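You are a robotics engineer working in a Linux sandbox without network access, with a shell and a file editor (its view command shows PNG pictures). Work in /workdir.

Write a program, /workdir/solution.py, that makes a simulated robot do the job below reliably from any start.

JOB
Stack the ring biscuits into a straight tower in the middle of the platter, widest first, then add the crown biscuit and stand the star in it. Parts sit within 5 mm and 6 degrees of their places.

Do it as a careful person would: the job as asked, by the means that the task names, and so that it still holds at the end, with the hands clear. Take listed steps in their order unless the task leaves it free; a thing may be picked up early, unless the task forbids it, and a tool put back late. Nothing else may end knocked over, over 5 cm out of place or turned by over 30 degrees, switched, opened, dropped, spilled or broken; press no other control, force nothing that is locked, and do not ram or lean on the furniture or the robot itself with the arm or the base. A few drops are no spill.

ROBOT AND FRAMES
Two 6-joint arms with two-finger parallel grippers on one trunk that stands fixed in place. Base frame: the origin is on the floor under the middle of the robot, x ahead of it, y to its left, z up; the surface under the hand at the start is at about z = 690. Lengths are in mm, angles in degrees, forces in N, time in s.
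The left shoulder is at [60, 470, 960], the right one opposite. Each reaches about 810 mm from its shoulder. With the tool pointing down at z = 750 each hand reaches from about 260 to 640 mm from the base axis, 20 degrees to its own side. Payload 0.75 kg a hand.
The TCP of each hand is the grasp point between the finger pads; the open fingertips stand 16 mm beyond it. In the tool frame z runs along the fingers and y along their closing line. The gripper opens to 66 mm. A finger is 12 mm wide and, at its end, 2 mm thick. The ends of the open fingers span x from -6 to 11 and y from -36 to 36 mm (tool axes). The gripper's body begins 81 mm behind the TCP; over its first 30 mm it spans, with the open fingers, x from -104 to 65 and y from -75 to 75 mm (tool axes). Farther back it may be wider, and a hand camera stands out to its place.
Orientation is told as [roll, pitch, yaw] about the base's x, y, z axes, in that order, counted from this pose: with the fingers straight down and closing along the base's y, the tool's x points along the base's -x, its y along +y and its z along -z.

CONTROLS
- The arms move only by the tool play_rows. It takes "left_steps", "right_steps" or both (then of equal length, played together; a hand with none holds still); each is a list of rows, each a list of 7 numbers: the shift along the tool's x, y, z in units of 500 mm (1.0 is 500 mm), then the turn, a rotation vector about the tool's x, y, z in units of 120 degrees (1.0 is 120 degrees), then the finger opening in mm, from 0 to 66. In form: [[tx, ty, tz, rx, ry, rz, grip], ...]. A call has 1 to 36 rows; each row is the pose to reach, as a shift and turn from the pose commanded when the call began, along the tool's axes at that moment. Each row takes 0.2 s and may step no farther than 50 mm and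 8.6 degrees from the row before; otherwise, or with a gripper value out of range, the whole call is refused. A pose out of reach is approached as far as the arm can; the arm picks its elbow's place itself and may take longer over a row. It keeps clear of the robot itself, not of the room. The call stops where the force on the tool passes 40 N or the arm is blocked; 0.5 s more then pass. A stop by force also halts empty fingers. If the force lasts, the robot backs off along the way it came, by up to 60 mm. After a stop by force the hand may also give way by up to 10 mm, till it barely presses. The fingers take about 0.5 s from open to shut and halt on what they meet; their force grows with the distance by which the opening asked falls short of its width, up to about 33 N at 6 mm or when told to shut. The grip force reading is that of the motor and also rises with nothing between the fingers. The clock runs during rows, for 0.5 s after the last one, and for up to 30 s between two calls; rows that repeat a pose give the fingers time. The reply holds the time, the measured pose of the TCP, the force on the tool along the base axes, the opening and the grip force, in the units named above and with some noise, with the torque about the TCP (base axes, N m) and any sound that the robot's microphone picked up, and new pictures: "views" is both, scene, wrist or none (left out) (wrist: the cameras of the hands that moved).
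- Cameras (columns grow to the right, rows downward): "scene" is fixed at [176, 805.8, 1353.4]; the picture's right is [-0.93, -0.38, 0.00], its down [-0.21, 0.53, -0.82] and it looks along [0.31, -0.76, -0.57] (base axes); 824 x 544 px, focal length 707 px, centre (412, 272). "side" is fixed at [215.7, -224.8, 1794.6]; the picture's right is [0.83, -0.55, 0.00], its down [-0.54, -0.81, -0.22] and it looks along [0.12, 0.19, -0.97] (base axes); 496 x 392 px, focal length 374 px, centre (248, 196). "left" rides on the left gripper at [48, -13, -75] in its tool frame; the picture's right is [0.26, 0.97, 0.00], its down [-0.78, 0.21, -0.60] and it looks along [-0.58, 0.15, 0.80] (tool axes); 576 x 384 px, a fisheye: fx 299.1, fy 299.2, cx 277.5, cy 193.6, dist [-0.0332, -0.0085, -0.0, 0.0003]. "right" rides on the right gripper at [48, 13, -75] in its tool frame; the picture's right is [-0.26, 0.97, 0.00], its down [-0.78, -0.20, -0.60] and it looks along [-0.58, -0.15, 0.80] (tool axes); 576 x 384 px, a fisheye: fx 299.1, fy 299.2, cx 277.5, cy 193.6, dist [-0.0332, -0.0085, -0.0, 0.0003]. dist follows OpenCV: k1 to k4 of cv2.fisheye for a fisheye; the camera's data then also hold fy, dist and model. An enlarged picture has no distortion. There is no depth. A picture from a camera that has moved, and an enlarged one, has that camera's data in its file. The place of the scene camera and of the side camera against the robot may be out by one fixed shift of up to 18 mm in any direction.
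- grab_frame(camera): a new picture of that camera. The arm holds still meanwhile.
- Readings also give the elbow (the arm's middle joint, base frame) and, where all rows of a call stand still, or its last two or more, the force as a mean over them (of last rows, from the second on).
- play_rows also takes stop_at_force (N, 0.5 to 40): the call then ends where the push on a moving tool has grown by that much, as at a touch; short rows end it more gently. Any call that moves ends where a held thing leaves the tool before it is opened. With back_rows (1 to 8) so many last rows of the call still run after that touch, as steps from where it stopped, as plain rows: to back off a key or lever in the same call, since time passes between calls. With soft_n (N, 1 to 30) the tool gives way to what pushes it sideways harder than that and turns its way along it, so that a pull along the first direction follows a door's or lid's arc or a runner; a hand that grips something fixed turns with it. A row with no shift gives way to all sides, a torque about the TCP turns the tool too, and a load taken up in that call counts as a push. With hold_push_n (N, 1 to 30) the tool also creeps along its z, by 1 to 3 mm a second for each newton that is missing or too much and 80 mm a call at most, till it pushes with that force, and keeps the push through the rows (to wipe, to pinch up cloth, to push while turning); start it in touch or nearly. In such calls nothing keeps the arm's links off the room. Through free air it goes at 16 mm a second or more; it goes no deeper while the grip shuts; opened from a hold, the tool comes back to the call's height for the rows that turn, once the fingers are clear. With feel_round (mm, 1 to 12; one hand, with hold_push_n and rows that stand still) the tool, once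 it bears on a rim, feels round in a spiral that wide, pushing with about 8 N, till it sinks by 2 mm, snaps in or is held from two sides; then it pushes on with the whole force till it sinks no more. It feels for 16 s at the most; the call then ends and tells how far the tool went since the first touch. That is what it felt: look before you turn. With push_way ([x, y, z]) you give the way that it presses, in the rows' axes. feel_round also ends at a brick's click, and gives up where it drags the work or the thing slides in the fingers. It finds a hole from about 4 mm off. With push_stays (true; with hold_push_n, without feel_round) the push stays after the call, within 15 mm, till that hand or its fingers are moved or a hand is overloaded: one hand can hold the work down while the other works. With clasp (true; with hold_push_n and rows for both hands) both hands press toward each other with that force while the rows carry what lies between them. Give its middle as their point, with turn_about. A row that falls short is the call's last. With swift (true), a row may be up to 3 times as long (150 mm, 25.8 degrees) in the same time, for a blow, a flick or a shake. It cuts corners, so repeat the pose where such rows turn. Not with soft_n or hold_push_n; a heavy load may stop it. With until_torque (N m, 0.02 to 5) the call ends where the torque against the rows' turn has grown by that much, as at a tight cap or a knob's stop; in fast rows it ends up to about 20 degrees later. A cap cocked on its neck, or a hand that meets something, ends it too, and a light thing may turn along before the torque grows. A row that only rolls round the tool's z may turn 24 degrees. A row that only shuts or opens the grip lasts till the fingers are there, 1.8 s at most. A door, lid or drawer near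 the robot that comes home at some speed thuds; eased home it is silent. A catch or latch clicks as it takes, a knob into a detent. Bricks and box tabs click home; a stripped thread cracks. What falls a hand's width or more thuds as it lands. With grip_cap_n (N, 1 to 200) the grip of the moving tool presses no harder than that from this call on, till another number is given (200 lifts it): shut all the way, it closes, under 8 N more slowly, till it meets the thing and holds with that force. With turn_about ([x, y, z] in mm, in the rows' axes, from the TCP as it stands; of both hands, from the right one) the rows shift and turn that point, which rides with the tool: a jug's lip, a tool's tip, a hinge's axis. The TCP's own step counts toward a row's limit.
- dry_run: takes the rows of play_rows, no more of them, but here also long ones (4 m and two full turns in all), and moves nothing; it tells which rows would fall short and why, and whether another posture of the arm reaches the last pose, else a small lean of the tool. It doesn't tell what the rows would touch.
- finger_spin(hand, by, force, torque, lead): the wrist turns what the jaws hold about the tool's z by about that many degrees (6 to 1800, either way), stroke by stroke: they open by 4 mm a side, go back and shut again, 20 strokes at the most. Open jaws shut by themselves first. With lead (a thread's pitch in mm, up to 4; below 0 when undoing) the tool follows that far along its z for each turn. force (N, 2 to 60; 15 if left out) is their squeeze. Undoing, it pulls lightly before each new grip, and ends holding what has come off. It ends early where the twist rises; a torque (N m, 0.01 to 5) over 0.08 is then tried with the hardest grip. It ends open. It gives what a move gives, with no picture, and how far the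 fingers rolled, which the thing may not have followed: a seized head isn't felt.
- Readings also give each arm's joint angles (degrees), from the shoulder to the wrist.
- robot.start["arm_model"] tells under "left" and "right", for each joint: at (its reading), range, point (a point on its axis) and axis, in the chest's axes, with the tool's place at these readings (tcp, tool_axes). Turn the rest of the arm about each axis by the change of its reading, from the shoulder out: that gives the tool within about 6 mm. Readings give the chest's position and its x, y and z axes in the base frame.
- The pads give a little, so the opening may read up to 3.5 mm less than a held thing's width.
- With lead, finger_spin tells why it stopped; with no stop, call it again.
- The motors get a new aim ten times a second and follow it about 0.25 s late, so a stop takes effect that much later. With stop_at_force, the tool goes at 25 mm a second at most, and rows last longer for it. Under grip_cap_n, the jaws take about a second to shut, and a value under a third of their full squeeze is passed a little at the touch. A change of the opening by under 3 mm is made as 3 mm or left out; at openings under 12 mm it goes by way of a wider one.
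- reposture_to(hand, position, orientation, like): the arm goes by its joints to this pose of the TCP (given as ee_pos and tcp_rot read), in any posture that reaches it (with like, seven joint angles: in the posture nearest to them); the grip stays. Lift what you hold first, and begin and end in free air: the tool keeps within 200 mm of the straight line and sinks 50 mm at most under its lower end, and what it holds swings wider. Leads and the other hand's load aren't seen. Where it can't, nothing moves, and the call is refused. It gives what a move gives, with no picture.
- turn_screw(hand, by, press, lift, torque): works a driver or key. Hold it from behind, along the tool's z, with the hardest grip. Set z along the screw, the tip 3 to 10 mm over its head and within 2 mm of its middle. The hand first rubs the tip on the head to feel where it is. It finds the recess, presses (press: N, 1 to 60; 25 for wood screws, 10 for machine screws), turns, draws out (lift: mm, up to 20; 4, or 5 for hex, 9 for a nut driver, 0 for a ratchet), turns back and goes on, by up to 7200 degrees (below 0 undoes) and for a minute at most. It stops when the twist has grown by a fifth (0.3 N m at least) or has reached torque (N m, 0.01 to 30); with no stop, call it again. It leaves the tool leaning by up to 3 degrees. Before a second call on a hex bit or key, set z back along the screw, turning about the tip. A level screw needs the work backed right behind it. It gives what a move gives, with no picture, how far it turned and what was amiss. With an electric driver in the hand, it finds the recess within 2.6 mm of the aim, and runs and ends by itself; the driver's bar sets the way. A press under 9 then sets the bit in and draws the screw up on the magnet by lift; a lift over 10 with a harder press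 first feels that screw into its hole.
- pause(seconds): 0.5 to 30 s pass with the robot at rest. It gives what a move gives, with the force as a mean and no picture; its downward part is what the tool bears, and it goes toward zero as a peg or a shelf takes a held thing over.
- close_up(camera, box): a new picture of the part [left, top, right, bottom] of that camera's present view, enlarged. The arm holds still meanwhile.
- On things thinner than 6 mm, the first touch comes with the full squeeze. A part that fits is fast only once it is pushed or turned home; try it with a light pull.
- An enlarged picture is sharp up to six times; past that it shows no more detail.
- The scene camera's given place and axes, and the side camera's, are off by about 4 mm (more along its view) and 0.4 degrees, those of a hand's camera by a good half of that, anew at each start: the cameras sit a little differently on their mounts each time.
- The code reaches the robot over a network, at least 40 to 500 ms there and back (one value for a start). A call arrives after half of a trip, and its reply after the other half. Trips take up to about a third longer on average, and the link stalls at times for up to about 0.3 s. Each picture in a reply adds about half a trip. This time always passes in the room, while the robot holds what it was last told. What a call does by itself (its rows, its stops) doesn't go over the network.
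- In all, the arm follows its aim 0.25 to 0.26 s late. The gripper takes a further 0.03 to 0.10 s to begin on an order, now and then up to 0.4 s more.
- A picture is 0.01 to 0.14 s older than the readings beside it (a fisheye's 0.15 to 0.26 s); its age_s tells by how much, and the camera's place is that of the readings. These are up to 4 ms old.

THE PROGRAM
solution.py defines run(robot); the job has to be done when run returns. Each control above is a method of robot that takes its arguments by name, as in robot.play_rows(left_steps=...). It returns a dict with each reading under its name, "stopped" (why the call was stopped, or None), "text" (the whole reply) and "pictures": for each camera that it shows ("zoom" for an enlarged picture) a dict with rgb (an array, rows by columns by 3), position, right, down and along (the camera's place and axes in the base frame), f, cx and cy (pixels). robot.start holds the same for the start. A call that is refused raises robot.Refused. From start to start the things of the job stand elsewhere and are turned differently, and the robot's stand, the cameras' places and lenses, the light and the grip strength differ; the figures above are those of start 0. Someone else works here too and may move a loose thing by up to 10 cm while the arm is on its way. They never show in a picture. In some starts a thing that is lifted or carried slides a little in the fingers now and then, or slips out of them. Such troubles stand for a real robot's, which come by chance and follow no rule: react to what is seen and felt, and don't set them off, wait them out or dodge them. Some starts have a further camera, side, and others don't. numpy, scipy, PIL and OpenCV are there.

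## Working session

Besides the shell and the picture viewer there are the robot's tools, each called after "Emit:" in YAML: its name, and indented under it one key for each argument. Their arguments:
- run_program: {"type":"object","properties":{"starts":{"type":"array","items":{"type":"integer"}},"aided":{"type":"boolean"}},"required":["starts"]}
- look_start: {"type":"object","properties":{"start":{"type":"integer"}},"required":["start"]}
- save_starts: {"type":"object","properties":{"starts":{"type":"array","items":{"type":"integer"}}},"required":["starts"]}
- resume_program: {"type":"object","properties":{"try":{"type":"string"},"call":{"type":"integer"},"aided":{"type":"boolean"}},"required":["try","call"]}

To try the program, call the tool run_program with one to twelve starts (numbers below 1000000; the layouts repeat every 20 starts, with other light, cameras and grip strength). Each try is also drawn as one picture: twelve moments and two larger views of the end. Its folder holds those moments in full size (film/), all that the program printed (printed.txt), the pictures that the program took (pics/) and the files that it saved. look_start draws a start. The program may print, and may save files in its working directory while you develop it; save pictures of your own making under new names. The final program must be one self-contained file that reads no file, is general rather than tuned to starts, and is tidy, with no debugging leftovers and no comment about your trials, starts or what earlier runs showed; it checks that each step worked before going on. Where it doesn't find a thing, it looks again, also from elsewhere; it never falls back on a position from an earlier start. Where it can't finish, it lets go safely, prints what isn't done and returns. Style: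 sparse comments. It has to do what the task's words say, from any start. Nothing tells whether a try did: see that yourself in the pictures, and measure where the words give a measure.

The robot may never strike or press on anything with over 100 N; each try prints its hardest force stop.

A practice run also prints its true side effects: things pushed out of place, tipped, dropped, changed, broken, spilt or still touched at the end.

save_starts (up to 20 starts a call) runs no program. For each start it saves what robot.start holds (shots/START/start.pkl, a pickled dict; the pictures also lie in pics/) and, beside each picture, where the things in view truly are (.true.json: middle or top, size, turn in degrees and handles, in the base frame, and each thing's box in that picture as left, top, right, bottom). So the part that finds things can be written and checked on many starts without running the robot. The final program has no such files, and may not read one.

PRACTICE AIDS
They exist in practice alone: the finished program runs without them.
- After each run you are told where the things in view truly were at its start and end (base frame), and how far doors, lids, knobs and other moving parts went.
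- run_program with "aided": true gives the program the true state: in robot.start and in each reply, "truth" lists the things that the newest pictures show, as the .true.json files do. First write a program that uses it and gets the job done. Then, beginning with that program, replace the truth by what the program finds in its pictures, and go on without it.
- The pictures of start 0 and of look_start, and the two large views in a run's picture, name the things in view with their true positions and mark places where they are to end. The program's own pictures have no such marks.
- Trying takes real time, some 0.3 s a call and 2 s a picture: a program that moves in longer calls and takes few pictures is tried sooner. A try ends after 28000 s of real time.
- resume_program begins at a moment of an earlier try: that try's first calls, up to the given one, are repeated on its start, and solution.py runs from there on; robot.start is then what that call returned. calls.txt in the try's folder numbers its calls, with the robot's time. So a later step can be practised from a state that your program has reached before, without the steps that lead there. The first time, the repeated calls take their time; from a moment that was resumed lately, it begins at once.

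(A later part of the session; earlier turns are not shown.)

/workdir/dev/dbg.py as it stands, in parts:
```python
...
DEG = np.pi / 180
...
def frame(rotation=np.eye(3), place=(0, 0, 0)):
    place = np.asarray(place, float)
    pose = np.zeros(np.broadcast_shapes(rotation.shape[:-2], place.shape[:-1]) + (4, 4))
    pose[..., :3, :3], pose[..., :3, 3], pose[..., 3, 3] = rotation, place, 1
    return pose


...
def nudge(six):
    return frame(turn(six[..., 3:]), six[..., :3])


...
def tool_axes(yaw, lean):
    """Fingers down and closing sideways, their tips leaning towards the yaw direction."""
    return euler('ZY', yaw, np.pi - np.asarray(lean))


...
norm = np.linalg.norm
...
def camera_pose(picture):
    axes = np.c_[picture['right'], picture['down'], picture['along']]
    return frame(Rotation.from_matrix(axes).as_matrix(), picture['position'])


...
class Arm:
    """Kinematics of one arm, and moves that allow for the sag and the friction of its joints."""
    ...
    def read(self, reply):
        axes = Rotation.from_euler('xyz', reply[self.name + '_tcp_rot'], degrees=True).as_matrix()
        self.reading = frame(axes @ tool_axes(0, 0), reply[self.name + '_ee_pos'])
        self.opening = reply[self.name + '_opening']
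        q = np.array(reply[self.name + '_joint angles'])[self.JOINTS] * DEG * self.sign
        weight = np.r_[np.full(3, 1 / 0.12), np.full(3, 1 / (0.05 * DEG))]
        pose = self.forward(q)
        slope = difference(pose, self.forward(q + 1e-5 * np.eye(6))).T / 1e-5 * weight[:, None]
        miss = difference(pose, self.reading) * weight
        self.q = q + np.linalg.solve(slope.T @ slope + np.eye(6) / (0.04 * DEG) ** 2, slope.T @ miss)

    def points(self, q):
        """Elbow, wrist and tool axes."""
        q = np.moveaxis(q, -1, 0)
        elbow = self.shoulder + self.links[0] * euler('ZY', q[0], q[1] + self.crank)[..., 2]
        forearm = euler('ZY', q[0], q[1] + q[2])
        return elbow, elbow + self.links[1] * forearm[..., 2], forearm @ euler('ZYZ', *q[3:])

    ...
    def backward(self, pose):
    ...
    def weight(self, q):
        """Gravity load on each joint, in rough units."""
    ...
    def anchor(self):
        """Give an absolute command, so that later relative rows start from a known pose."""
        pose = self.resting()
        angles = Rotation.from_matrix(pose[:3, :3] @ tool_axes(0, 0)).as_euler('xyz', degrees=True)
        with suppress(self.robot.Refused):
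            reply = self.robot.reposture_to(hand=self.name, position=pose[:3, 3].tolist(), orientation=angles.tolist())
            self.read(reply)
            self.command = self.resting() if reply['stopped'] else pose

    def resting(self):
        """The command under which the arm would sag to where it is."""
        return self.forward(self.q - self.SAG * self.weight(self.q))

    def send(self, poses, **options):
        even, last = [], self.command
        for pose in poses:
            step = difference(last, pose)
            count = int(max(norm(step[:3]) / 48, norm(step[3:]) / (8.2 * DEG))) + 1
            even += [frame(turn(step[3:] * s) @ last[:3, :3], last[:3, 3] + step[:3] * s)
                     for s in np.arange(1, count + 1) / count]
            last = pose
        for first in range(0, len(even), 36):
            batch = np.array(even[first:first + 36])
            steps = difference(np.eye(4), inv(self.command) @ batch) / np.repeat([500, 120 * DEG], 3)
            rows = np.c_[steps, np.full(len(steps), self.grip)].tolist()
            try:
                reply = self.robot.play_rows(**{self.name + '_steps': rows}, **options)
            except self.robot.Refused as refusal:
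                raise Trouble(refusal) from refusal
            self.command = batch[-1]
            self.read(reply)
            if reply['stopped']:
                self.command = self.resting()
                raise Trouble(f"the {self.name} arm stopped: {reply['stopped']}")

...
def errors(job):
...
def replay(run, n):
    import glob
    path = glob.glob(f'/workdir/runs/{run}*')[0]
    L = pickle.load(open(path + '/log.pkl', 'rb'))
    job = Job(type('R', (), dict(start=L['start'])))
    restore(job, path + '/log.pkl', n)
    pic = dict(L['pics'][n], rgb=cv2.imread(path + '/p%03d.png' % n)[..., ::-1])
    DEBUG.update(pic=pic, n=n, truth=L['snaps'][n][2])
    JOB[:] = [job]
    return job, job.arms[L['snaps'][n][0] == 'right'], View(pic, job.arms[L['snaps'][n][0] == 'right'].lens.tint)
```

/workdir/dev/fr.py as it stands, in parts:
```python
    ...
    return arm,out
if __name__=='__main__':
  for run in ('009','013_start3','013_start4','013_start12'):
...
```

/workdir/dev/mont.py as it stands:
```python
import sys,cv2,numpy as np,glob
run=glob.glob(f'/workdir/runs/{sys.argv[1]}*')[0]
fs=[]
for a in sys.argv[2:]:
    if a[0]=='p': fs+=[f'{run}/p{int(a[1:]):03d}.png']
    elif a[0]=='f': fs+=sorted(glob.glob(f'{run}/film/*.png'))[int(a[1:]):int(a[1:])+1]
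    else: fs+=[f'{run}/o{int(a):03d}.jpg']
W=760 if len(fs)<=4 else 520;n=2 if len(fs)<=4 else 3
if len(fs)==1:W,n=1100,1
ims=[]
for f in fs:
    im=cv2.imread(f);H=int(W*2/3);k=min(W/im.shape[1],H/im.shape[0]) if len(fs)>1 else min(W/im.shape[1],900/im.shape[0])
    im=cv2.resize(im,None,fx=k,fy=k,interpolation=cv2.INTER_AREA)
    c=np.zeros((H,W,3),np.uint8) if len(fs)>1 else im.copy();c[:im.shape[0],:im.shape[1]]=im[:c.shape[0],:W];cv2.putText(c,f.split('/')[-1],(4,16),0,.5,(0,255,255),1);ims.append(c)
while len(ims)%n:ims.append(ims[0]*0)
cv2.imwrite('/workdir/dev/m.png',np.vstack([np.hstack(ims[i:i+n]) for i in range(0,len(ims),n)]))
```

```bash
cd /workdir/dev; cat > t5.py <<'E'
from dbg import *
import sys,glob
np.set_printoptions(precision=2)
run,a,b,hand=sys.argv[1],int(sys.argv[2]),int(sys.argv[3]),sys.argv[4]
L=pickle.load(open(glob.glob(f'../runs/{run}*')[0]+'/log.pkl','rb'))
for n in range(a,b+1):
    name,kw,r=L['calls'][n-1]
    if name=='play_rows':
        rows=np.array(kw.get(hand+'_steps',[[0]*7]))
        print(n,len(rows),'last',rows[-1,:6]*np.repeat([500,120],3),'q',np.array(r[hand+'_joint angles'])[[0,1,3,4,5,6]],r[hand+'_ee_pos'],r['time'],r['stopped'])
n=max(k for k in L['snaps'] if k<=b)
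job,arm,view=replay(run,n)
for A in job.arms:print(A.name,A.errors[:6]/DEG,A.crank/DEG,A.limits/DEG, norm(A.points(A.q)[1]-A.shoulder),norm(A.points(A.q+A.errors[:6])[1]-A.shoulder))
E
python t5.py 019_start28 306 326 right; python t5.py 019_start52 374 386 right;  sed -n '/^\[388 /,/^\[396 /p' ../runs/019_start52/dbg.txt | cut -c1-190
```

```text
306 19 last [-38.31   0.97 -34.57  -0.07  -0.13  -0.18] q [ 31.8  44.7  85.2 -44.1  82.  139.6] [484.4, -368.7, 812.4] 650.1 None
307 36 last [ 151.2    64.79 -202.9   -62.63   44.68 -102.37] q [32.2 53.3 48.7 13.6 72.3  0.5] [536.2, -117.2, 836.1] 658.2 None
308 21 last [-77.14 109.85 -93.47 -14.99 -32.01 -61.84] q [ 32.3  57.2  32.1  41.4  67.3 -66.5] [555.4, -12.4, 939.3] 663.3 None
309 1 last [0 0 0 0 0 0] q [ 32.4  57.   32.   41.5  67.3 -66.7] [555.0, -11.8, 941.5] 668.1 None
314 8 last [33.75 -4.15 22.23 -0.39  1.27  1.72] q [ 32.3  58.1  35.6  42.2  64.3 -69. ] [556.3, -12.8, 910.2] 673.5 None
317 2 last [-22.26   0.92 -16.24   0.9   -0.57  -0.68] q [ 32.3  57.8  33.4  41.2  65.9 -66.9] [556.9, -13.0, 925.4] 676.4 None
318 7 last [11.21  1.44  9.86  0.25 -0.32 -0.17] q [ 32.4  56.8  36.6  42.3  63.1 -69.1] [558.2, -12.7, 920.1] 678.8 None
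321 1 last [0 0 0 0 0 0] q [ 32.4  56.7  36.8  42.3  63.1 -69.2] [557.9, -12.7, 920.2] 683.0 None
323 9 last [-21.38  -3.88 -19.66   0.07   0.61   1.15] q [ 32.4  57.1  28.5  40.   68.7 -63.5] [558.8, -12.1, 958.6] 686.9 None
325 6 last [ 5.02  5.06  7.22 -0.09 -0.16 -0.29] q [ 32.4  55.8  33.9  40.9  65.5 -66.2] [557.3, -13.0, 943.9] 690.2 None
326 1 last [0 0 0 0 0 0] q [ 32.4  55.8  34.   40.9  65.5 -66.2] [557.0, -12.9, 944.2] 692.4 None
left [-0.65  0.17 -0.6   1.44  1.41 -2.06] 11.238638374813537 [[-175. -104.    2. -175. -105. -175.]
 [ 175.   70.  178.  175.  126.  175.]] 515.8675727312104 517.5361633576372
right [-1.07 -0.04  0.09  2.73  0.49 -0.93] 11.228474218374526 [[-175. -104.    2. -175. -105. -175.]
 [ 175.   70.  178.  175.  126.  175.]] 591.1464767818834 591.0470975839892
374 5 last [ 4.99 -4.66  4.88  0.67  1.82 -0.22] q [47.4 61.2 30.7  3.1 34.6 -3.5] [564.8, 87.1, 923.2] 650.0 None
377 2 last [-0.84  0.93  0.55 -0.3  -0.07  0.  ] q [47.4 61.7 29.7  2.9 35.1 -3.5] [566.0, 87.8, 923.2] 651.7 None
378 7 last [13.    0.15  8.22  0.01  0.51  0.01] q [47.4 62.1 31.   3.1 33.5 -3.6] [565.8, 88.0, 913.5] 653.9 None
381 7 last [-10.93  -2.95  -9.43  -0.36  -1.15  -0.58] q [47.3 61.6 32.9  3.8 32.5 -4.6] [563.7, 86.8, 907.3] 656.4 None
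384 9 last [30.05  3.37 19.15  0.08  2.08  0.28] q [47.3 62.4 33.9  4.2 31.2 -4.8] [563.2, 86.4, 891.7] 659.4 None
left [-0.4   0.55 -0.02  0.58  0.72 -0.08] 11.216653963091295 [[-175. -104.    2. -175. -105. -175.]
 [ 175.   70.  178.  175.  126.  175.]] 539.5975679974805 539.6548285537967
right [-0.58 -0.22 -0.45  1.65 -2.95 -2.69] 11.223056403226424 [[-175. -104.    2. -175. -105. -175.]
 [ 175.   70.  178.  175.  126.  175.]] 594.054491281113 594.5141208477014
[388   666s]   grip right 18 17.5 0.2
[389   670s]   glide right [ 0.1 -0.3  5.   0.6 -0.3 -0.2] [ 5.7  6.9 -1.5]
[390   672s]   travel right [480.7  26.4 961.8] [-2.  -3.6 -6.1 -0.9  0.6 -0. ]
[391   672s]   look right cam [-0.4 -0.5 -1.  -0.4  0.3  0. ] + [] - [] [('crown', array([ 1.3,  0.4, -0.1]))] 
[392   672s]   look right cam [ 0.1  0.   0.   0.  -0.  -0. ] + [] - [] [] 
[392   672s]   peer right [30.3 38.9 55.6] rel [-0.2 -0.8 25.3] [-0.8  1. ] yaw 49 true [([560.0, 89.0, 878.0], 0, -129.0), ([560.0, 89.0, 865.0], 0, -65.0)]
[392   672s] PLACED star
[392   672s]     star UNKNOWN [562.2  93.4 890.6] tilt 1.3 ('true', [560.0, 89.0, 878.0], 0, [846.0, 909.0])
[393   677s]   travel right [ 350. -450.  980.] [ 0.7 -0.2  1.5 -0.  -0.3 -0.2]
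[394   681s]   travel left [487.2 124.6 854.4] [ 1.3  0.4  1.1 -0.  -0.2 -0.2]
[395   681s]   look left cam [-0.   0.2  0.2 -0.  -0.1  0. ] + [] - [] [('crown', array([-1.2, -1.2,  0. ]))] 
[396   684s]   travel left [481.6  82.9 854.4] [ 0.9  0.9  0.5  0.1 -0.2 -0. ]
```

```bash
cd /workdir/dev; cat > fr6.py <<'E'
from dbg import *
import glob,sys
np.set_printoptions(precision=2)
def data(run):
    L=pickle.load(open(run+'/log.pkl','rb'))
    R=type('R',(),dict(start=L['start']))
    arms={h:Arm(R,h) for h in('left','right')}
    out=[]
    for n,(name,kw,r) in enumerate(L['calls'],1):
        if name=='reposture_to':
            a=arms[kw['hand']];a.command=frame(Rotation.from_euler('xyz',kw['orientation'],degrees=True).as_matrix()@tool_axes(0,0),kw['position'])
        if name=='play_rows':
            h='left' if 'left_steps' in kw else 'right';a=arms[h]
            rows=np.array(kw[h+'_steps'])
            P=a.command@nudge(rows[:,:6]*np.repeat([500,120*DEG],3))
            Q=a.backward(np.concatenate([a.command[None],P]));a.command=P[-1]
            q0=a.q.copy();a.read(r)
            out.append(dict(n=n,h=h,Q=Q,q0=q0,q=a.q.copy(),w=a.weight(a.q),stop=r['stopped'],run=run[-11:],grip=rows[0,6]))
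            if r['stopped']:a.command=a.resting()
        if 'left_ee_pos' in r:
            for a in arms.values():a.read(r)
    return out
if __name__=='__main__':
    run,a,b=sys.argv[1],int(sys.argv[2]),int(sys.argv[3])
    for d in data(glob.glob(f'../runs/{run}*')[0]):
        if a<=d['n']<=b and d['h']==sys.argv[4]:
            print(d['n'],'q',d['q'][:3]/DEG,'dq',(d['q']-d['q0'])[:3]/DEG,'lag',(d['q']-d['Q'][-1]-Arm.SAG*d['w'])[:3]/DEG,'band',(Arm.FRICTION[0]+Arm.FRICTION[1]*abs(d['w']))[:3])
            print('     J2',d['Q'][-9:,1]/DEG,'J3',d['Q'][-9:,2]/DEG)
E
python fr6.py 019_start28 308 325 right; python fr6.py 019_start52 377 390 right
```

```text
308 q [32.31 57.18 32.07] dq [  0.11   3.91 -16.58] lag [-0.28  1.01 -0.19] band [0.28 0.9  0.42]
     J2 [55.24 55.68 56.08 56.24 56.38 56.48 56.55 54.67 54.67] J3 [30.42 28.88 27.81 28.98 29.45 29.94 30.31 31.6  31.6 ]
314 q [32.33 58.11 35.55] dq [-0.04  1.08  3.53] lag [ 0.35 -0.3   0.68] band [0.28 0.9  0.42]
     J2 [54.67 55.71 56.65 56.71 56.76 56.82 56.87 56.9  56.9 ] J3 [31.6  32.32 32.77 33.17 33.52 33.81 34.04 34.21 34.21]
317 q [32.35 57.73 33.36] dq [ 0.02 -0.37 -2.19] lag [-0.03  0.79  0.56] band [0.28 0.9  0.42]
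     J2 [56.9  55.44 55.44] J3 [34.21 32.14 32.14]
318 q [32.34 56.78 36.58] dq [-0.01 -0.96  3.22] lag [-0.05  0.72 -0.96] band [0.28 0.9  0.42]
     J2 [55.44 55.13 54.96 54.82 54.7  54.62 54.56 54.56] J3 [32.14 33.98 34.78 35.48 36.07 36.54 36.87 36.87]
323 q [32.38 57.14 28.53] dq [ 0.02  0.5  -8.26] lag [ 0.02 -0.66  0.25] band [0.28 0.9  0.42]
     J2 [54.24 54.14 54.1  54.12 54.18 56.07 56.18 56.3  56.3 ] J3 [34.56 33.54 32.48 31.39 30.31 29.28 28.37 27.62 27.62]
325 q [32.43 55.79 33.92] dq [ 0.04 -1.39  6.26] lag [-0.32  0.55 -0.04] band [0.28 0.89 0.42]
     J2 [55.64 54.62 54.31 54.03 53.84 53.75 53.75] J3 [27.87 28.33 30.12 31.72 32.77 33.3  33.3 ]
377 q [47.35 61.76 29.69] dq [-0.01  0.53 -1.04] lag [ 0.01 -0.94  0.54] band [0.28 0.93 0.42]
     J2 [60.66 61.14 61.14] J3 [29.44 28.45 28.45]
378 q [47.36 62.06 30.97] dq [0.01 0.3  1.27] lag [-0.01 -0.97 -0.18] band [0.28 0.93 0.42]
     J2 [61.14 61.19 61.26 61.32 61.38 61.44 61.47 61.47] J3 [28.45 29.66 29.88 30.07 30.24 30.36 30.46 30.46]
381 q [47.32 61.56 32.9 ] dq [-0.04 -0.49  1.93] lag [ 0.38  0.64 -0.29] band [0.28 0.93 0.42]
     J2 [61.47 59.52 59.47 59.43 59.4  59.38 59.37 59.37] J3 [30.46 31.1  31.48 31.82 32.11 32.33 32.49 32.49]
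384 q [47.29 62.42 33.91] dq [-0.02  0.86  1.01] lag [-0.01 -0.97 -0.11] band [0.28 0.93 0.42]
     J2 [61.07 61.2  61.33 61.46 61.57 61.68 61.76 61.83 61.83] J3 [32.76 32.88 32.99 33.08 33.16 33.23 33.28 33.32 33.32]
388 q [47.29 62.63 33.53] dq [ 0.01  0.03 -0.07] lag [-0.01 -0.76 -0.48] band [0.28 0.93 0.42]
     J2 [61.83 61.83 61.83 61.83] J3 [33.32 33.32 33.32 33.32]
389 q [47.3  61.48 24.11] dq [ 0.01 -1.15 -9.42] lag [-0.01  1.13 -0.65] band [0.28 0.93 0.42]
     J2 [59.2  59.23 61.15 61.25 61.36 61.08 58.99 58.79 58.79] J3 [27.57 26.7  25.81 24.9  24.06 24.06 24.06 24.06 24.06]
390 q [49.39 39.02 59.2 ] dq [  2.08 -22.47  35.09] lag [-0.33  0.65  0.65] band [0.28 0.82 0.42]
     J2 [58.79 56.6  51.69 47.22 43.26 40.02 37.99 37.   37.  ] J3 [24.06 27.52 35.1  42.02 48.15 53.18 56.35 57.88 57.88]
```

```bash
cd /workdir/dev; cat > fr7.py <<'E'
from fr6 import *
D=sum([data(r) for r in sorted(glob.glob('../runs/01[789]*'))],[])
pickle.dump(D,open('fr7.pkl','wb'))
E
python fr7.py; cat > fr8.py <<'E'
from dbg import *
np.set_printoptions(precision=2)
D=[d for d in pickle.load(open('fr7.pkl','rb')) if not d['stop']]
q=np.array([d['q'] for d in D])/DEG;w=np.array([d['w'] for d in D]);dq=q-np.array([d['q0'] for d in D])/DEG
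lag=q-np.array([d['Q'][-1] for d in D])/DEG-Arm.SAG*w/DEG
band=Arm.FRICTION[0]+Arm.FRICTION[1]*abs(w)
Qd=[np.diff(d['Q'],axis=0)/DEG for d in D]
mono=np.array([np.where((x[-5:]>-1e-6).all(0)&(x[-5:].sum(0)>.1),1,np.where((x[-5:]<1e-6).all(0)&(x[-5:].sum(0)<-.1),-1,0)) for x in Qd])
N=np.array([len(x) for x in Qd])
for lo,hi in ((0,34),(34,40),(40,48),(48,60),(60,75),(75,95),(95,170)):
    s=(q[:,2]>lo)&(q[:,2]<=hi)&(N>3)
    line='J3 %3d-%3d n %4d '%(lo,hi,s.sum())
    for j in (0,1,2,4):
        for sg in (1,-1):
            t=s&(mono[:,j]==sg)&(dq[:,j]*sg>.1)
            r=(lag[t,j]+sg*band[t,j])*sg
            line+=' | J%d%s %5.2f %4.2f'%(j+1,'+-'[sg<0],r.mean(),r.std()) if t.sum()>3 else ' | '+' '*14
    print(line)
E
python fr8.py
```

```text
J3   0- 34 n   12  |                |                | J2+  0.01 0.11 | J2- -0.02 0.33 | J3+  0.26 0.09 | J3-  0.50 0.52 | J5+  0.22 0.31 | J5-  0.32 0.12
J3  34- 40 n   21  |                | J1-  0.01 0.08 | J2+  0.08 0.30 | J2-  0.13 0.07 | J3+  0.27 0.51 | J3- -0.07 0.47 | J5+ -0.38 0.12 | J5-  0.30 0.30
J3  40- 48 n  106  | J1+ -0.03 0.08 | J1-  0.01 0.09 | J2+  0.10 0.22 | J2- -0.10 0.22 | J3+ -0.23 0.35 | J3-  0.10 0.42 | J5+  0.07 0.29 | J5-  0.03 0.34
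J3  48- 60 n  810  | J1+ -0.01 0.10 | J1-  0.00 0.08 | J2+  0.07 0.18 | J2- -0.04 0.19 | J3+  0.01 0.34 | J3-  0.08 0.36 | J5+  0.05 0.27 | J5-  0.03 0.30
J3  60- 75 n  671  | J1+ -0.01 0.10 | J1- -0.01 0.08 | J2+  0.04 0.16 | J2- -0.06 0.16 | J3+ -0.04 0.29 | J3-  0.05 0.32 | J5+  0.03 0.23 | J5- -0.00 0.25
J3  75- 95 n  447  | J1+ -0.00 0.11 | J1-  0.00 0.10 | J2+  0.02 0.14 | J2- -0.04 0.14 | J3+  0.02 0.26 | J3-  0.06 0.26 | J5+  0.01 0.22 | J5-  0.08 0.25
J3  95-170 n  861  | J1+ -0.02 0.16 | J1- -0.03 0.16 | J2+  0.01 0.15 | J2- -0.02 0.17 | J3+ -0.06 0.20 | J3-  0.08 0.20 | J5+ -0.01 0.19 | J5- -0.01 0.23
```

```bash
cd /workdir; python dev/mont.py 019_start52 391 392 395 385
```

```text
(no output)
```

View /workdir/dev/m.png

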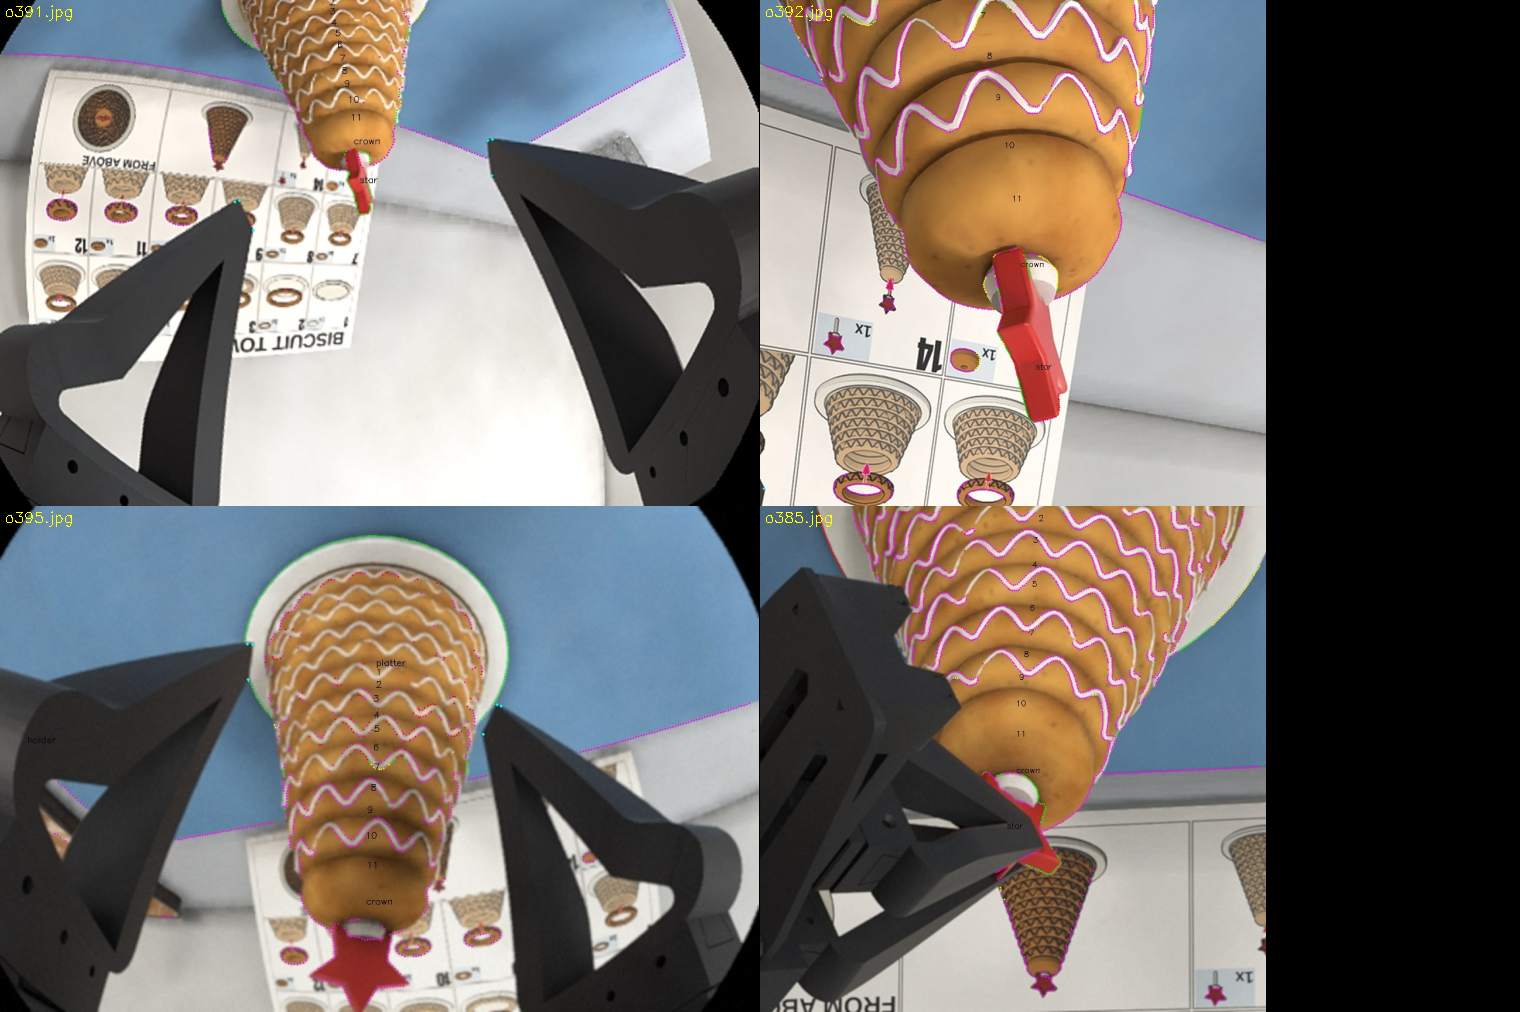

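```bash
cd /workdir; wc -l dev/main.py; sed -n 1,420p dev/main.py
```

```text
1391 dev/main.py
"""Stack the ring biscuits on the platter, add the crown and stand the star in it.

Outlines seen by the hand cameras feed one Kalman filter that holds the poses of the parts and
the errors of both arms. Grasps and moves are planned in that corrected frame (mm, radians).
"""
from contextlib import suppress

import cv2
import numpy as np
from scipy.ndimage import map_coordinates
from scipy.optimize import least_squares
from scipy.spatial import cKDTree
from scipy.spatial.transform import Rotation

DEG = np.pi / 180
BOARD = 702.0
STAND_EDGE, STAND_TOP = 186.0, 850.0
REACH = 599.0
NEAR = 400.0
OPEN = 66.0
SQUEEZE = 12.0
DOUGH, PALE, RED = range(3)
BOARD_COLOUR = np.array([94, 130, 159], np.float32)

FINGER_OUTLINE = np.array([[8.35, 11.9, -4], [4.95, 1.5, 16], [4.95, 0.12, 16],
                           [-4.95, 0.12, 16], [-11.55, 1.7, -4]])
FINGER = np.array([[5, 0, 16], [-5, 0, 16], [5, 2, 16], [-5, 2, 16], [7, 7, 6], [-8, 7, 6], [7, 0, 6],
                   [-8, 0, 6], [10, 12, -10], [-14, 12, -10], [22, 18, -35], [-22, 18, -35]], float)
BODY = np.array([[x, y, z] for xs, ys, zs in (
    ((-18, 18), (-75, -38, 0, 38, 75), (-81, -105)), ((35, 63), (-26, 0, 26), (-66, -100)),
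    ((-115, -70), (-25, 25), (-98, -150)), ((-30, 45), (-35, 35), (-130, -170, -220)))
    for x in xs for y in ys for z in zs], float)


class Trouble(Exception):
    """A step did not work; the job looks again and retries."""


class Stuck(Exception):
    """The job cannot go on."""


def turn(vector):
    return Rotation.from_rotvec(vector).as_matrix()


def euler(order, *angles):
    angles = np.stack(np.broadcast_arrays(*angles), -1)
    flat = Rotation.from_euler(order, angles.reshape(-1, len(order))).as_matrix()
    return flat.reshape(angles.shape[:-1] + (3, 3))


def frame(rotation=np.eye(3), place=(0, 0, 0)):
    place = np.asarray(place, float)
    pose = np.zeros(np.broadcast_shapes(rotation.shape[:-2], place.shape[:-1]) + (4, 4))
    pose[..., :3, :3], pose[..., :3, 3], pose[..., 3, 3] = rotation, place, 1
    return pose


def spin(angle):
    return frame(euler('Z', angle))


def nudge(six):
    return frame(turn(six[..., 3:]), six[..., :3])


def raised(pose, height):
    pose = pose.copy()
    pose[..., 2, 3] += height
    return pose


def apply(pose, points):
    return points @ np.swapaxes(pose[..., :3, :3], -1, -2) + pose[..., None, :3, 3]


def difference(a, b):
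    """Shift and rotation vector, in base axes, that lead from pose a to pose b."""
    rotation = b[..., :3, :3] @ np.swapaxes(a[..., :3, :3], -1, -2)
    return np.concatenate([b[..., :3, 3] - a[..., :3, 3], Rotation.from_matrix(rotation).as_rotvec()], -1)


def tool_axes(yaw, lean):
    """Fingers down and closing sideways, their tips leaning towards the yaw direction."""
    return euler('ZY', yaw, np.pi - np.asarray(lean))


def circle(radius, height, count=36):
    angle = np.arange(count) * 2 * np.pi / count
    return np.c_[radius * np.cos(angle), radius * np.sin(angle), np.full(count, height)]


def fingers(shape, opening):
    one = shape + [0, opening / 2, 0]
    return np.vstack([one, one * [1, -1, 1]])


def rounded_box(a, b, radius):
    a, b = a + radius, b + radius
    return np.hypot(np.maximum(a, 0), np.maximum(b, 0)) + np.minimum(np.maximum(a, b), 0) - radius


inv = np.linalg.inv
norm = np.linalg.norm


def warmth(colour):
    return (colour[..., 0] - colour[..., 2]) / (colour[..., 0] + colour[..., 2] + 20)


def redness(colour):
    return (colour[..., 0] - colour[..., 1]) / (colour[..., 0] + colour[..., 1] + 20)


def camera_pose(picture):
    axes = np.c_[picture['right'], picture['down'], picture['along']]
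    return frame(Rotation.from_matrix(axes).as_matrix(), picture['position'])


class View:
    """One picture, balanced on the board's blue: its colour classes and the outline points between them."""

    def __init__(self, picture, tint=1):
        self.focal = np.array([picture['f'], picture.get('fy', picture['f'])])
        self.centre = np.array([picture['cx'], picture['cy']])
        self.dist = picture.get('dist')
        image = cv2.GaussianBlur(picture['rgb'].astype(np.float32), (0, 0), 0.7)
        board = (warmth(image * tint) < -0.15) & (image[..., 2] > 60)
        self.tint = BOARD_COLOUR / np.median(image[board], 0) if board.mean() > 0.05 else tint
        self.image = image = image * self.tint
        red, green, blue = np.moveaxis(image, 2, 0)
        warm, light = warmth(image), image.mean(2)
        self.blue = (warm < -0.13) & (blue > 50)
        self.dough = (warm > 0.2) & (green - blue > 0.25 * (red - blue))
        self.red = (redness(image) > 0.31) & ~self.dough
        self.pale = (np.abs(warm) < 0.11) & (light > 147)
        self.dark = (image.max(2) < 79) & (np.abs(warm) < 0.15)
        self.board = (warm < -0.18) & (light > 80)
        self.bare = self.board | (cv2.erode(self.pale.astype(np.uint8), np.ones((5, 5))) > 0)

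        found = []
        spot, normal, inner, outer = self.trace(self.dough, warmth)
        bright = (np.abs(warmth(outer)) < 0.14) & (outer.mean(1) > 102)
        keep = (warmth(inner) > 0.28) & ((warmth(outer) < -0.12) | bright)
        found += [(spot[keep], normal[keep], DOUGH), (spot[keep & bright], -normal[keep & bright], PALE)]
        spot, normal, inner, outer = self.trace(self.blue, warmth)
        keep = (warmth(inner) < -0.16) & (np.abs(warmth(outer)) < 0.1) & (outer.mean(1) > 102)
        found.append((spot[keep], -normal[keep], PALE))
        spot, normal, inner, outer = self.trace(self.red, redness)
        gloss = (redness(outer) > 0.08) & (outer[:, 1] - outer[:, 2] < 0.3 * (outer[:, 0] - outer[:, 2]))
        keep = (redness(inner) > 0.36) & (outer.max(1) > 83) & ~gloss
        found.append((spot[keep], normal[keep], RED))

        self.spot, normal = np.vstack([f[0] for f in found]), np.vstack([f[1] for f in found])
        self.kind = np.concatenate([np.full(len(f[0]), f[2]) for f in found])
        self.ray = self.rays(self.spot)
        across = self.rays(self.spot + normal) - self.ray
        self.pixel = norm(across, axis=1)
        self.outward = across / self.pixel[:, None]
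        self.breadth = np.minimum(self.run(self.spot, normal), self.run(self.spot, -normal)) * self.pixel

    def colours(self, spot, normal, steps):
        line = np.vstack([spot[:, None] + normal[:, None] * steps[:, None], np.zeros((1, len(steps), 2))])
        return cv2.remap(self.image, line[:32000].astype(np.float32), None, cv2.INTER_LINEAR,
                         borderMode=cv2.BORDER_REPLICATE)[:-1]

    def run(self, spot, way):
        """How many pixels one colour lasts beside each point; lines of icing are told by this."""
        steps = np.arange(3.0, 40)
        warm = warmth(self.colours(spot, way, steps))
        changed = np.abs(warm - warm[:, :1]) > 0.17
        return np.where(changed.any(1), steps[changed.argmax(1)], 1e3)

    def trace(self, mask, tone):
        """Sub-pixel points on the border of a mask, their normals and the colours on both sides."""
        mask = mask.astype(np.uint8)
        lines = [c[:, 0] for c in cv2.findContours(mask, cv2.RETR_LIST, cv2.CHAIN_APPROX_NONE)[0] if len(c) > 20]
        spot = np.vstack(lines + [np.zeros((1, 2), int)])[::2]
        spot = spot[(spot > 5).all(1) & (spot < np.array(mask.shape[::-1]) - 6).all(1)][:7000]
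        soft = cv2.GaussianBlur(mask.astype(np.float32), (0, 0), 1.6)
        normal = -np.dstack([cv2.Sobel(soft, -1, 1, 0), cv2.Sobel(soft, -1, 0, 1)])[spot[:, 1], spot[:, 0]]
        normal /= norm(normal, axis=1)[:, None] + 1e-9
        steps = np.arange(-3, 4.6, 0.5)
        colour = self.colours(spot, normal, steps)
        inner, outer = colour[:, :3].mean(1), colour[:, -3:].mean(1)
        side = (tone(colour) - tone((inner + outer) / 2)[:, None]) * np.sign(tone(inner) - tone(outer))[:, None]
        first = np.maximum(np.argmax(side < 0, 1), 1)
        before, after = side[np.arange(len(spot)), [first - 1, first]]
        clean = (before >= 0) & (after < 0) & (np.diff(side < 0).sum(1) == 1) & normal.any(1)
        spot = spot + normal * (steps[first - 1] + 0.5 * before / (before - after + 1e-9))[:, None]
        return spot[clean], normal[clean], inner[clean], outer[clean]

    def bend(self, angle):
        if self.dist is None:
            return np.tan(angle)
        return angle * (1 + np.polyval([*self.dist[::-1], 0], angle ** 2))

    def rays(self, spots):
        flat = (spots - self.centre) / self.focal
        radius = norm(flat, axis=1) + 1e-9
        angle = np.arctan(radius)
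        if self.dist is not None:
            for _ in range(10):
                angle += radius - self.bend(angle)
        return np.c_[flat * (np.sin(angle) / radius)[:, None], np.cos(angle)]

    def project(self, camera, points):
        local = apply(inv(camera), points)
        radius = norm(local[..., :2], axis=-1, keepdims=True) + 1e-9
        angle = np.minimum(np.arctan2(radius, local[..., 2:]), 1.4)
        return self.centre + self.focal * local[..., :2] * self.bend(angle) / radius

    def sample(self, layer, camera, points, outside=False):
        column, row = np.moveaxis(np.round(self.project(camera, points)).astype(int), -1, 0)
        inside = (column >= 0) & (row >= 0) & (column < layer.shape[1]) & (row < layer.shape[0])
        return np.where(inside, layer[row * inside, column * inside], outside)


class Plan:
    """A view seen from straight above, on a level plane, in cells of 2 mm."""
    CELL = 2.0
    GRID = np.stack(np.meshgrid(np.arange(100, 850, CELL), np.arange(-700, 700, CELL), indexing='ij'), -1)

    def __init__(self, view, camera, height):
        self.points = np.c_[self.GRID.reshape(-1, 2), np.full(self.GRID.size // 2, height)]
        steep = norm(self.points[:, :2] - camera[:2, 3], axis=1) < 2.2 * (camera[2, 3] - height)
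        self.spots = view.project(camera, self.points).astype(np.float32)
        self.spots[~steep] = -1

    def layer(self, mask):
        spots = self.spots.reshape(self.GRID.shape)
        return cv2.remap(mask.astype(np.float32), spots, None, cv2.INTER_LINEAR)

    def band(self, layer, inner, outer):
        """Mean of a layer over a circular band round each cell."""
        axis = np.arange(-int(outer / self.CELL), int(outer / self.CELL) + 1) * self.CELL
        radius = np.hypot(*np.meshgrid(axis, axis))
        kernel = ((radius >= inner) & (radius <= outer)).astype(np.float32)
        return cv2.filter2D(layer, -1, kernel / kernel.sum(), borderType=cv2.BORDER_CONSTANT)

    def peaks(self, score, count, least):
        score, found = score.copy(), []
        for _ in range(count):
            cell = np.unravel_index(score.argmax(), score.shape)
            if score[cell] > least:
                found.append((float(score[cell]), self.GRID[cell]))
            cv2.circle(score, (int(cell[1]), int(cell[0])), 8, -9, -1)
        return found

    def platter_score(self, view):
        return self.band(self.layer(view.pale), 70, 80) * self.band(self.layer(view.blue), 96, 110)


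class Part:
    """A round part: a ring with a rounded wall or, with no hole, a disc."""
    STEP = 3.0
    SPINS = np.arange(-180, 180, 10) * DEG

    def __init__(self, name, kinds, hole, radius, height, top_round=1, foot_round=1):
        self.name, self.kinds, self.hole, self.radius, self.half = name, kinds, hole, radius, height / 2
        self.top_round, self.foot_round = top_round, foot_round
        self.size = np.hypot(radius, self.half)
        self.probes = circle(radius - 7.5, self.half - 4)
        self.hull = np.vstack([circle(radius, z, 16) for z in (-self.half, self.half)])
        self.slot = self.axes = self.hand = None
        self.known = self.stacked = False
        self.tries = 0

    def distance(self, points):
        out, z = np.hypot(points[..., 0], points[..., 1]), points[..., 2]
        wall = np.maximum(out - self.radius, self.hole - out) if self.hole else out - self.radius
        upper = z > min(0, self.half - self.top_round)
        return rounded_box(wall, np.where(upper, z, -z) - self.half, np.where(upper, self.top_round, self.foot_round))

    def graze(self, origin, rays):
        """For each ray: its least distance from the surface, how far out that is, and the normal there."""
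        depth = -rays @ origin
        for steps in (np.arange(-self.size, self.size, self.STEP), np.linspace(-0.8, 0.8, 9) * self.STEP):
            trial = np.maximum(depth[:, None] + steps, 20)
            gaps = self.distance(origin + trial[..., None] * rays[:, None])
            depth = trial[np.arange(len(rays)), gaps.argmin(1)]
        near = (origin + depth[:, None] * rays)[:, None]
        normal = self.distance(near + 0.4 * np.eye(3)) - self.distance(near - 0.4 * np.eye(3))
        normal -= rays * (normal * rays).sum(1)[:, None]
        return gaps.min(1), depth, normal / (norm(normal, axis=1)[:, None] + 1e-9)

    def grasps(self):
        """Tool poses in the part's frame, each with the opening to come in with and a cost."""
        found = []
        for lean in np.arange(-35, 46, 5) * DEG:
            axes, slope = tool_axes(0, lean), abs(np.sin(lean))
            ahead, level = 4.5 * np.sin(lean), 2.5 + 5 * slope - self.half
            if 2 * self.radius < OPEN - 10:
                holds = [(0, min(OPEN, 2 * self.radius + 14))]
            else:
                inner = np.sqrt(self.hole ** 2 - (6.5 + 5 * slope) ** 2)
                play = min(7, 0.28 * self.hole)
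                holds = [(s * (inner + self.radius) / 2, self.radius - inner + 2 * play) for s in (1, -1)]
            for aside, opening in holds:
                pose = frame(axes, np.array([ahead, aside, level]) - 16 * axes[:, 2])
                found.append((pose, opening, ((lean / DEG - 8) / 20) ** 2))
        return found


class Star(Part):
    """The star on its collar and stem; x runs across its face and z up from its middle."""
    STEP = 1.2
    SPINS = np.array([0, np.pi])
    SEAT, STEM = 16.0, 28.0

    def __init__(self):
        super().__init__('star', (RED, PALE), 0, 19, 38)
        self.size = self.SEAT + self.STEM + 2
        self.probes = circle(7, 0, 12)[:, [0, 2, 1]]
        self.hull = np.vstack([circle(19, 0, 8)[:, [0, 2, 1]], circle(8, -self.SEAT, 8),
                               [0, 0, -self.SEAT - self.STEM]])

    def distance(self, points):
        x, y, z = np.moveaxis(points, -1, 0)
        angle = np.abs((np.arctan2(x, z) + 36 * DEG) % (72 * DEG) - 36 * DEG)
        u, v = np.hypot(x, z) * np.sin(angle), np.hypot(x, z) * np.cos(angle) - 18.5
        du, dv = 8.6 * np.sin(36 * DEG), 8.6 * np.cos(36 * DEG) - 18.5
        along = np.clip((u * du + v * dv) / (du * du + dv * dv), 0, 1)
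        outline = np.hypot(u - along * du, v - along * dv) * np.sign(v * du - u * dv)
        out = np.hypot(x, y)
        return np.minimum.reduce([rounded_box(outline, np.abs(y) - 3.25, 0),
                                  rounded_box(out - 7.8, np.abs(z + self.SEAT - 2.5) - 2.5, 1),
                                  rounded_box(out - 3, np.abs(z + self.SEAT + self.STEM / 2 - 2) - self.STEM / 2 - 2, 2.9)])

    def grasps(self):
        """By its faces or, for a star that lies on one of them, by its two side points."""
        found = []
        for lean in np.arange(0, 61, 10) * DEG:
            axes = tool_axes(0, lean)
            found.append((frame(axes, -10 * axes[:, 2]), 30, ((lean / DEG - 25) / 15) ** 2))
        for lean in np.array([-65, -55, -45, 55, 60, 65, 70]) * DEG:
            axes = tool_axes(np.pi / 2, lean)
            found.append((frame(axes, [0, 0, 5.7] - 14 * axes[:, 2]), 52, 16))
        return found


class Arm:
    """Kinematics of one arm, and moves that allow for the sag and the friction of its joints."""
    SPREAD = np.r_[np.full(6, 2.5 * DEG), np.full(3, 0.3 * DEG), 7, 7, 7, 0.3 * DEG, 0.3 * DEG, 1e-4,
                   np.full(3, 3.5), np.full(3, 0.3 * DEG), np.full(3, 0.5), np.full(3, 0.15 * DEG)]
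    OFFSET, FLEX, BASE, MOUNT, JITTER = slice(0, 6), slice(6, 9), slice(9, 15), slice(15, 21), slice(21, 27)
    JOINTS = [0, 1, 3, 4, 5, 6]
    MARGIN = np.array([6, 1.5, 6, 6, 6, 6]) * DEG
    SAG = 0.63 * DEG
    FRICTION = np.array([[0.28, 0.1, 0.42, 0.1, 0.06, 0.25], [0, 0.335, 0, 0, 0.35, 0]])
    SLACK = np.array([0.05, 0.05, 0.08, 0.1, 0.1, 0.15]) * DEG

    def __init__(self, robot, name):
        self.robot, self.name = robot, name
        self.side = 1 if name == 'left' else -1
        self.sign = np.array([-self.side, 1, 1, -self.side, 1, -self.side])
        model = robot.start['arm_model'][name]
        shoulder, elbow, wrist = np.array(model['point'])[[1, 3, 5]]
        self.shoulder = shoulder + robot.start['chest position']
        self.links = norm([elbow - shoulder, wrist - elbow, model['tcp'] - wrist], axis=1)
        self.crank = np.arccos((elbow - shoulder)[2] / self.links[0]) * np.sign((elbow - shoulder)[0])
        self.crank -= model['at'][1] * DEG
        self.limits = np.array(model['range'])[self.JOINTS].T * DEG
        self.errors = self.slot = None
        self.grip, self.load, self.taken = OPEN, None, None
        self.read(robot.start)
        self.command = self.resting()
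        self.seen_at, self.lens = self.q, View(robot.start['pictures'][name])
        self.mount = inv(self.reading) @ camera_pose(robot.start['pictures'][name])
        self.eye = self.mount.copy()

    def read(self, reply):
        axes = Rotation.from_euler('xyz', reply[self.name + '_tcp_rot'], degrees=True).as_matrix()
        self.reading = frame(axes @ tool_axes(0, 0), reply[self.name + '_ee_pos'])
        self.opening = reply[self.name + '_opening']
        q = np.array(reply[self.name + '_joint angles'])[self.JOINTS] * DEG * self.sign
        weight = np.r_[np.full(3, 1 / 0.12), np.full(3, 1 / (0.05 * DEG))]
        pose = self.forward(q)
        slope = difference(pose, self.forward(q + 1e-5 * np.eye(6))).T / 1e-5 * weight[:, None]
        miss = difference(pose, self.reading) * weight
        self.q = q + np.linalg.solve(slope.T @ slope + np.eye(6) / (0.04 * DEG) ** 2, slope.T @ miss)

    def points(self, q):
        """Elbow, wrist and tool axes."""
        q = np.moveaxis(q, -1, 0)
        elbow = self.shoulder + self.links[0] * euler('ZY', q[0], q[1] + self.crank)[..., 2]
        forearm = euler('ZY', q[0], q[1] + q[2])
        return elbow, elbow + self.links[1] * forearm[..., 2], forearm @ euler('ZYZ', *q[3:])

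    def forward(self, q):
        _, wrist, axes = self.points(q)
        return frame(axes, wrist + self.links[2] * axes[..., 2])

    def backward(self, pose):
        upper, lower, hand = self.links
        x, y, z = np.moveaxis(pose[..., :3, 3] - hand * pose[..., :3, 2] - self.shoulder, -1, 0)
        bend = np.arccos(np.clip((x * x + y * y + z * z - upper ** 2 - lower ** 2) / (2 * upper * lower), -1, 0.975))
        rise = np.arctan2(np.hypot(x, y), z) - np.arctan2(lower * np.sin(bend), upper + lower * np.cos(bend))
        yaw = np.arctan2(y, x)
        w = np.swapaxes(euler('ZY', yaw, rise + bend), -1, -2) @ pose[..., :3, :3]
        return np.stack([yaw, rise - self.crank, bend + self.crank, np.arctan2(w[..., 1, 2], w[..., 0, 2]),
                         np.arccos(np.clip(w[..., 2, 2], -1, 1)), np.arctan2(w[..., 2, 1], -w[..., 2, 0])], -1)

    def weight(self, q):
        """Gravity load on each joint, in rough units."""
        elbow, wrist, axes = self.points(q)
        ahead = np.stack([np.cos(q[..., 0]), np.sin(q[..., 0]), 0 * q[..., 0]], -1)
        upper, lower, hand = [(v * ahead).sum(-1) / 300 for v in
                              (elbow - self.shoulder, wrist - elbow, self.links[2] * axes[..., 2])]
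        twist = np.cross(wrist - elbow, axes[..., 2])[..., 2] / -400
        return np.stack([0 * hand, 1.4 * upper + lower + 0.2 * hand, lower + 0.2 * hand, twist, hand, 0 * hand], -1)

    def bias(self, q, errors):
        flex = np.zeros(errors.shape[:-1] + (6,))
        flex[..., [1, 2, 4]] = errors[..., self.FLEX]
        return errors[..., self.OFFSET] + flex * self.weight(q)

    def ends(self, errors):
        base = frame(place=self.shoulder) @ nudge(errors[..., self.BASE]) @ frame(place=-self.shoulder)
```

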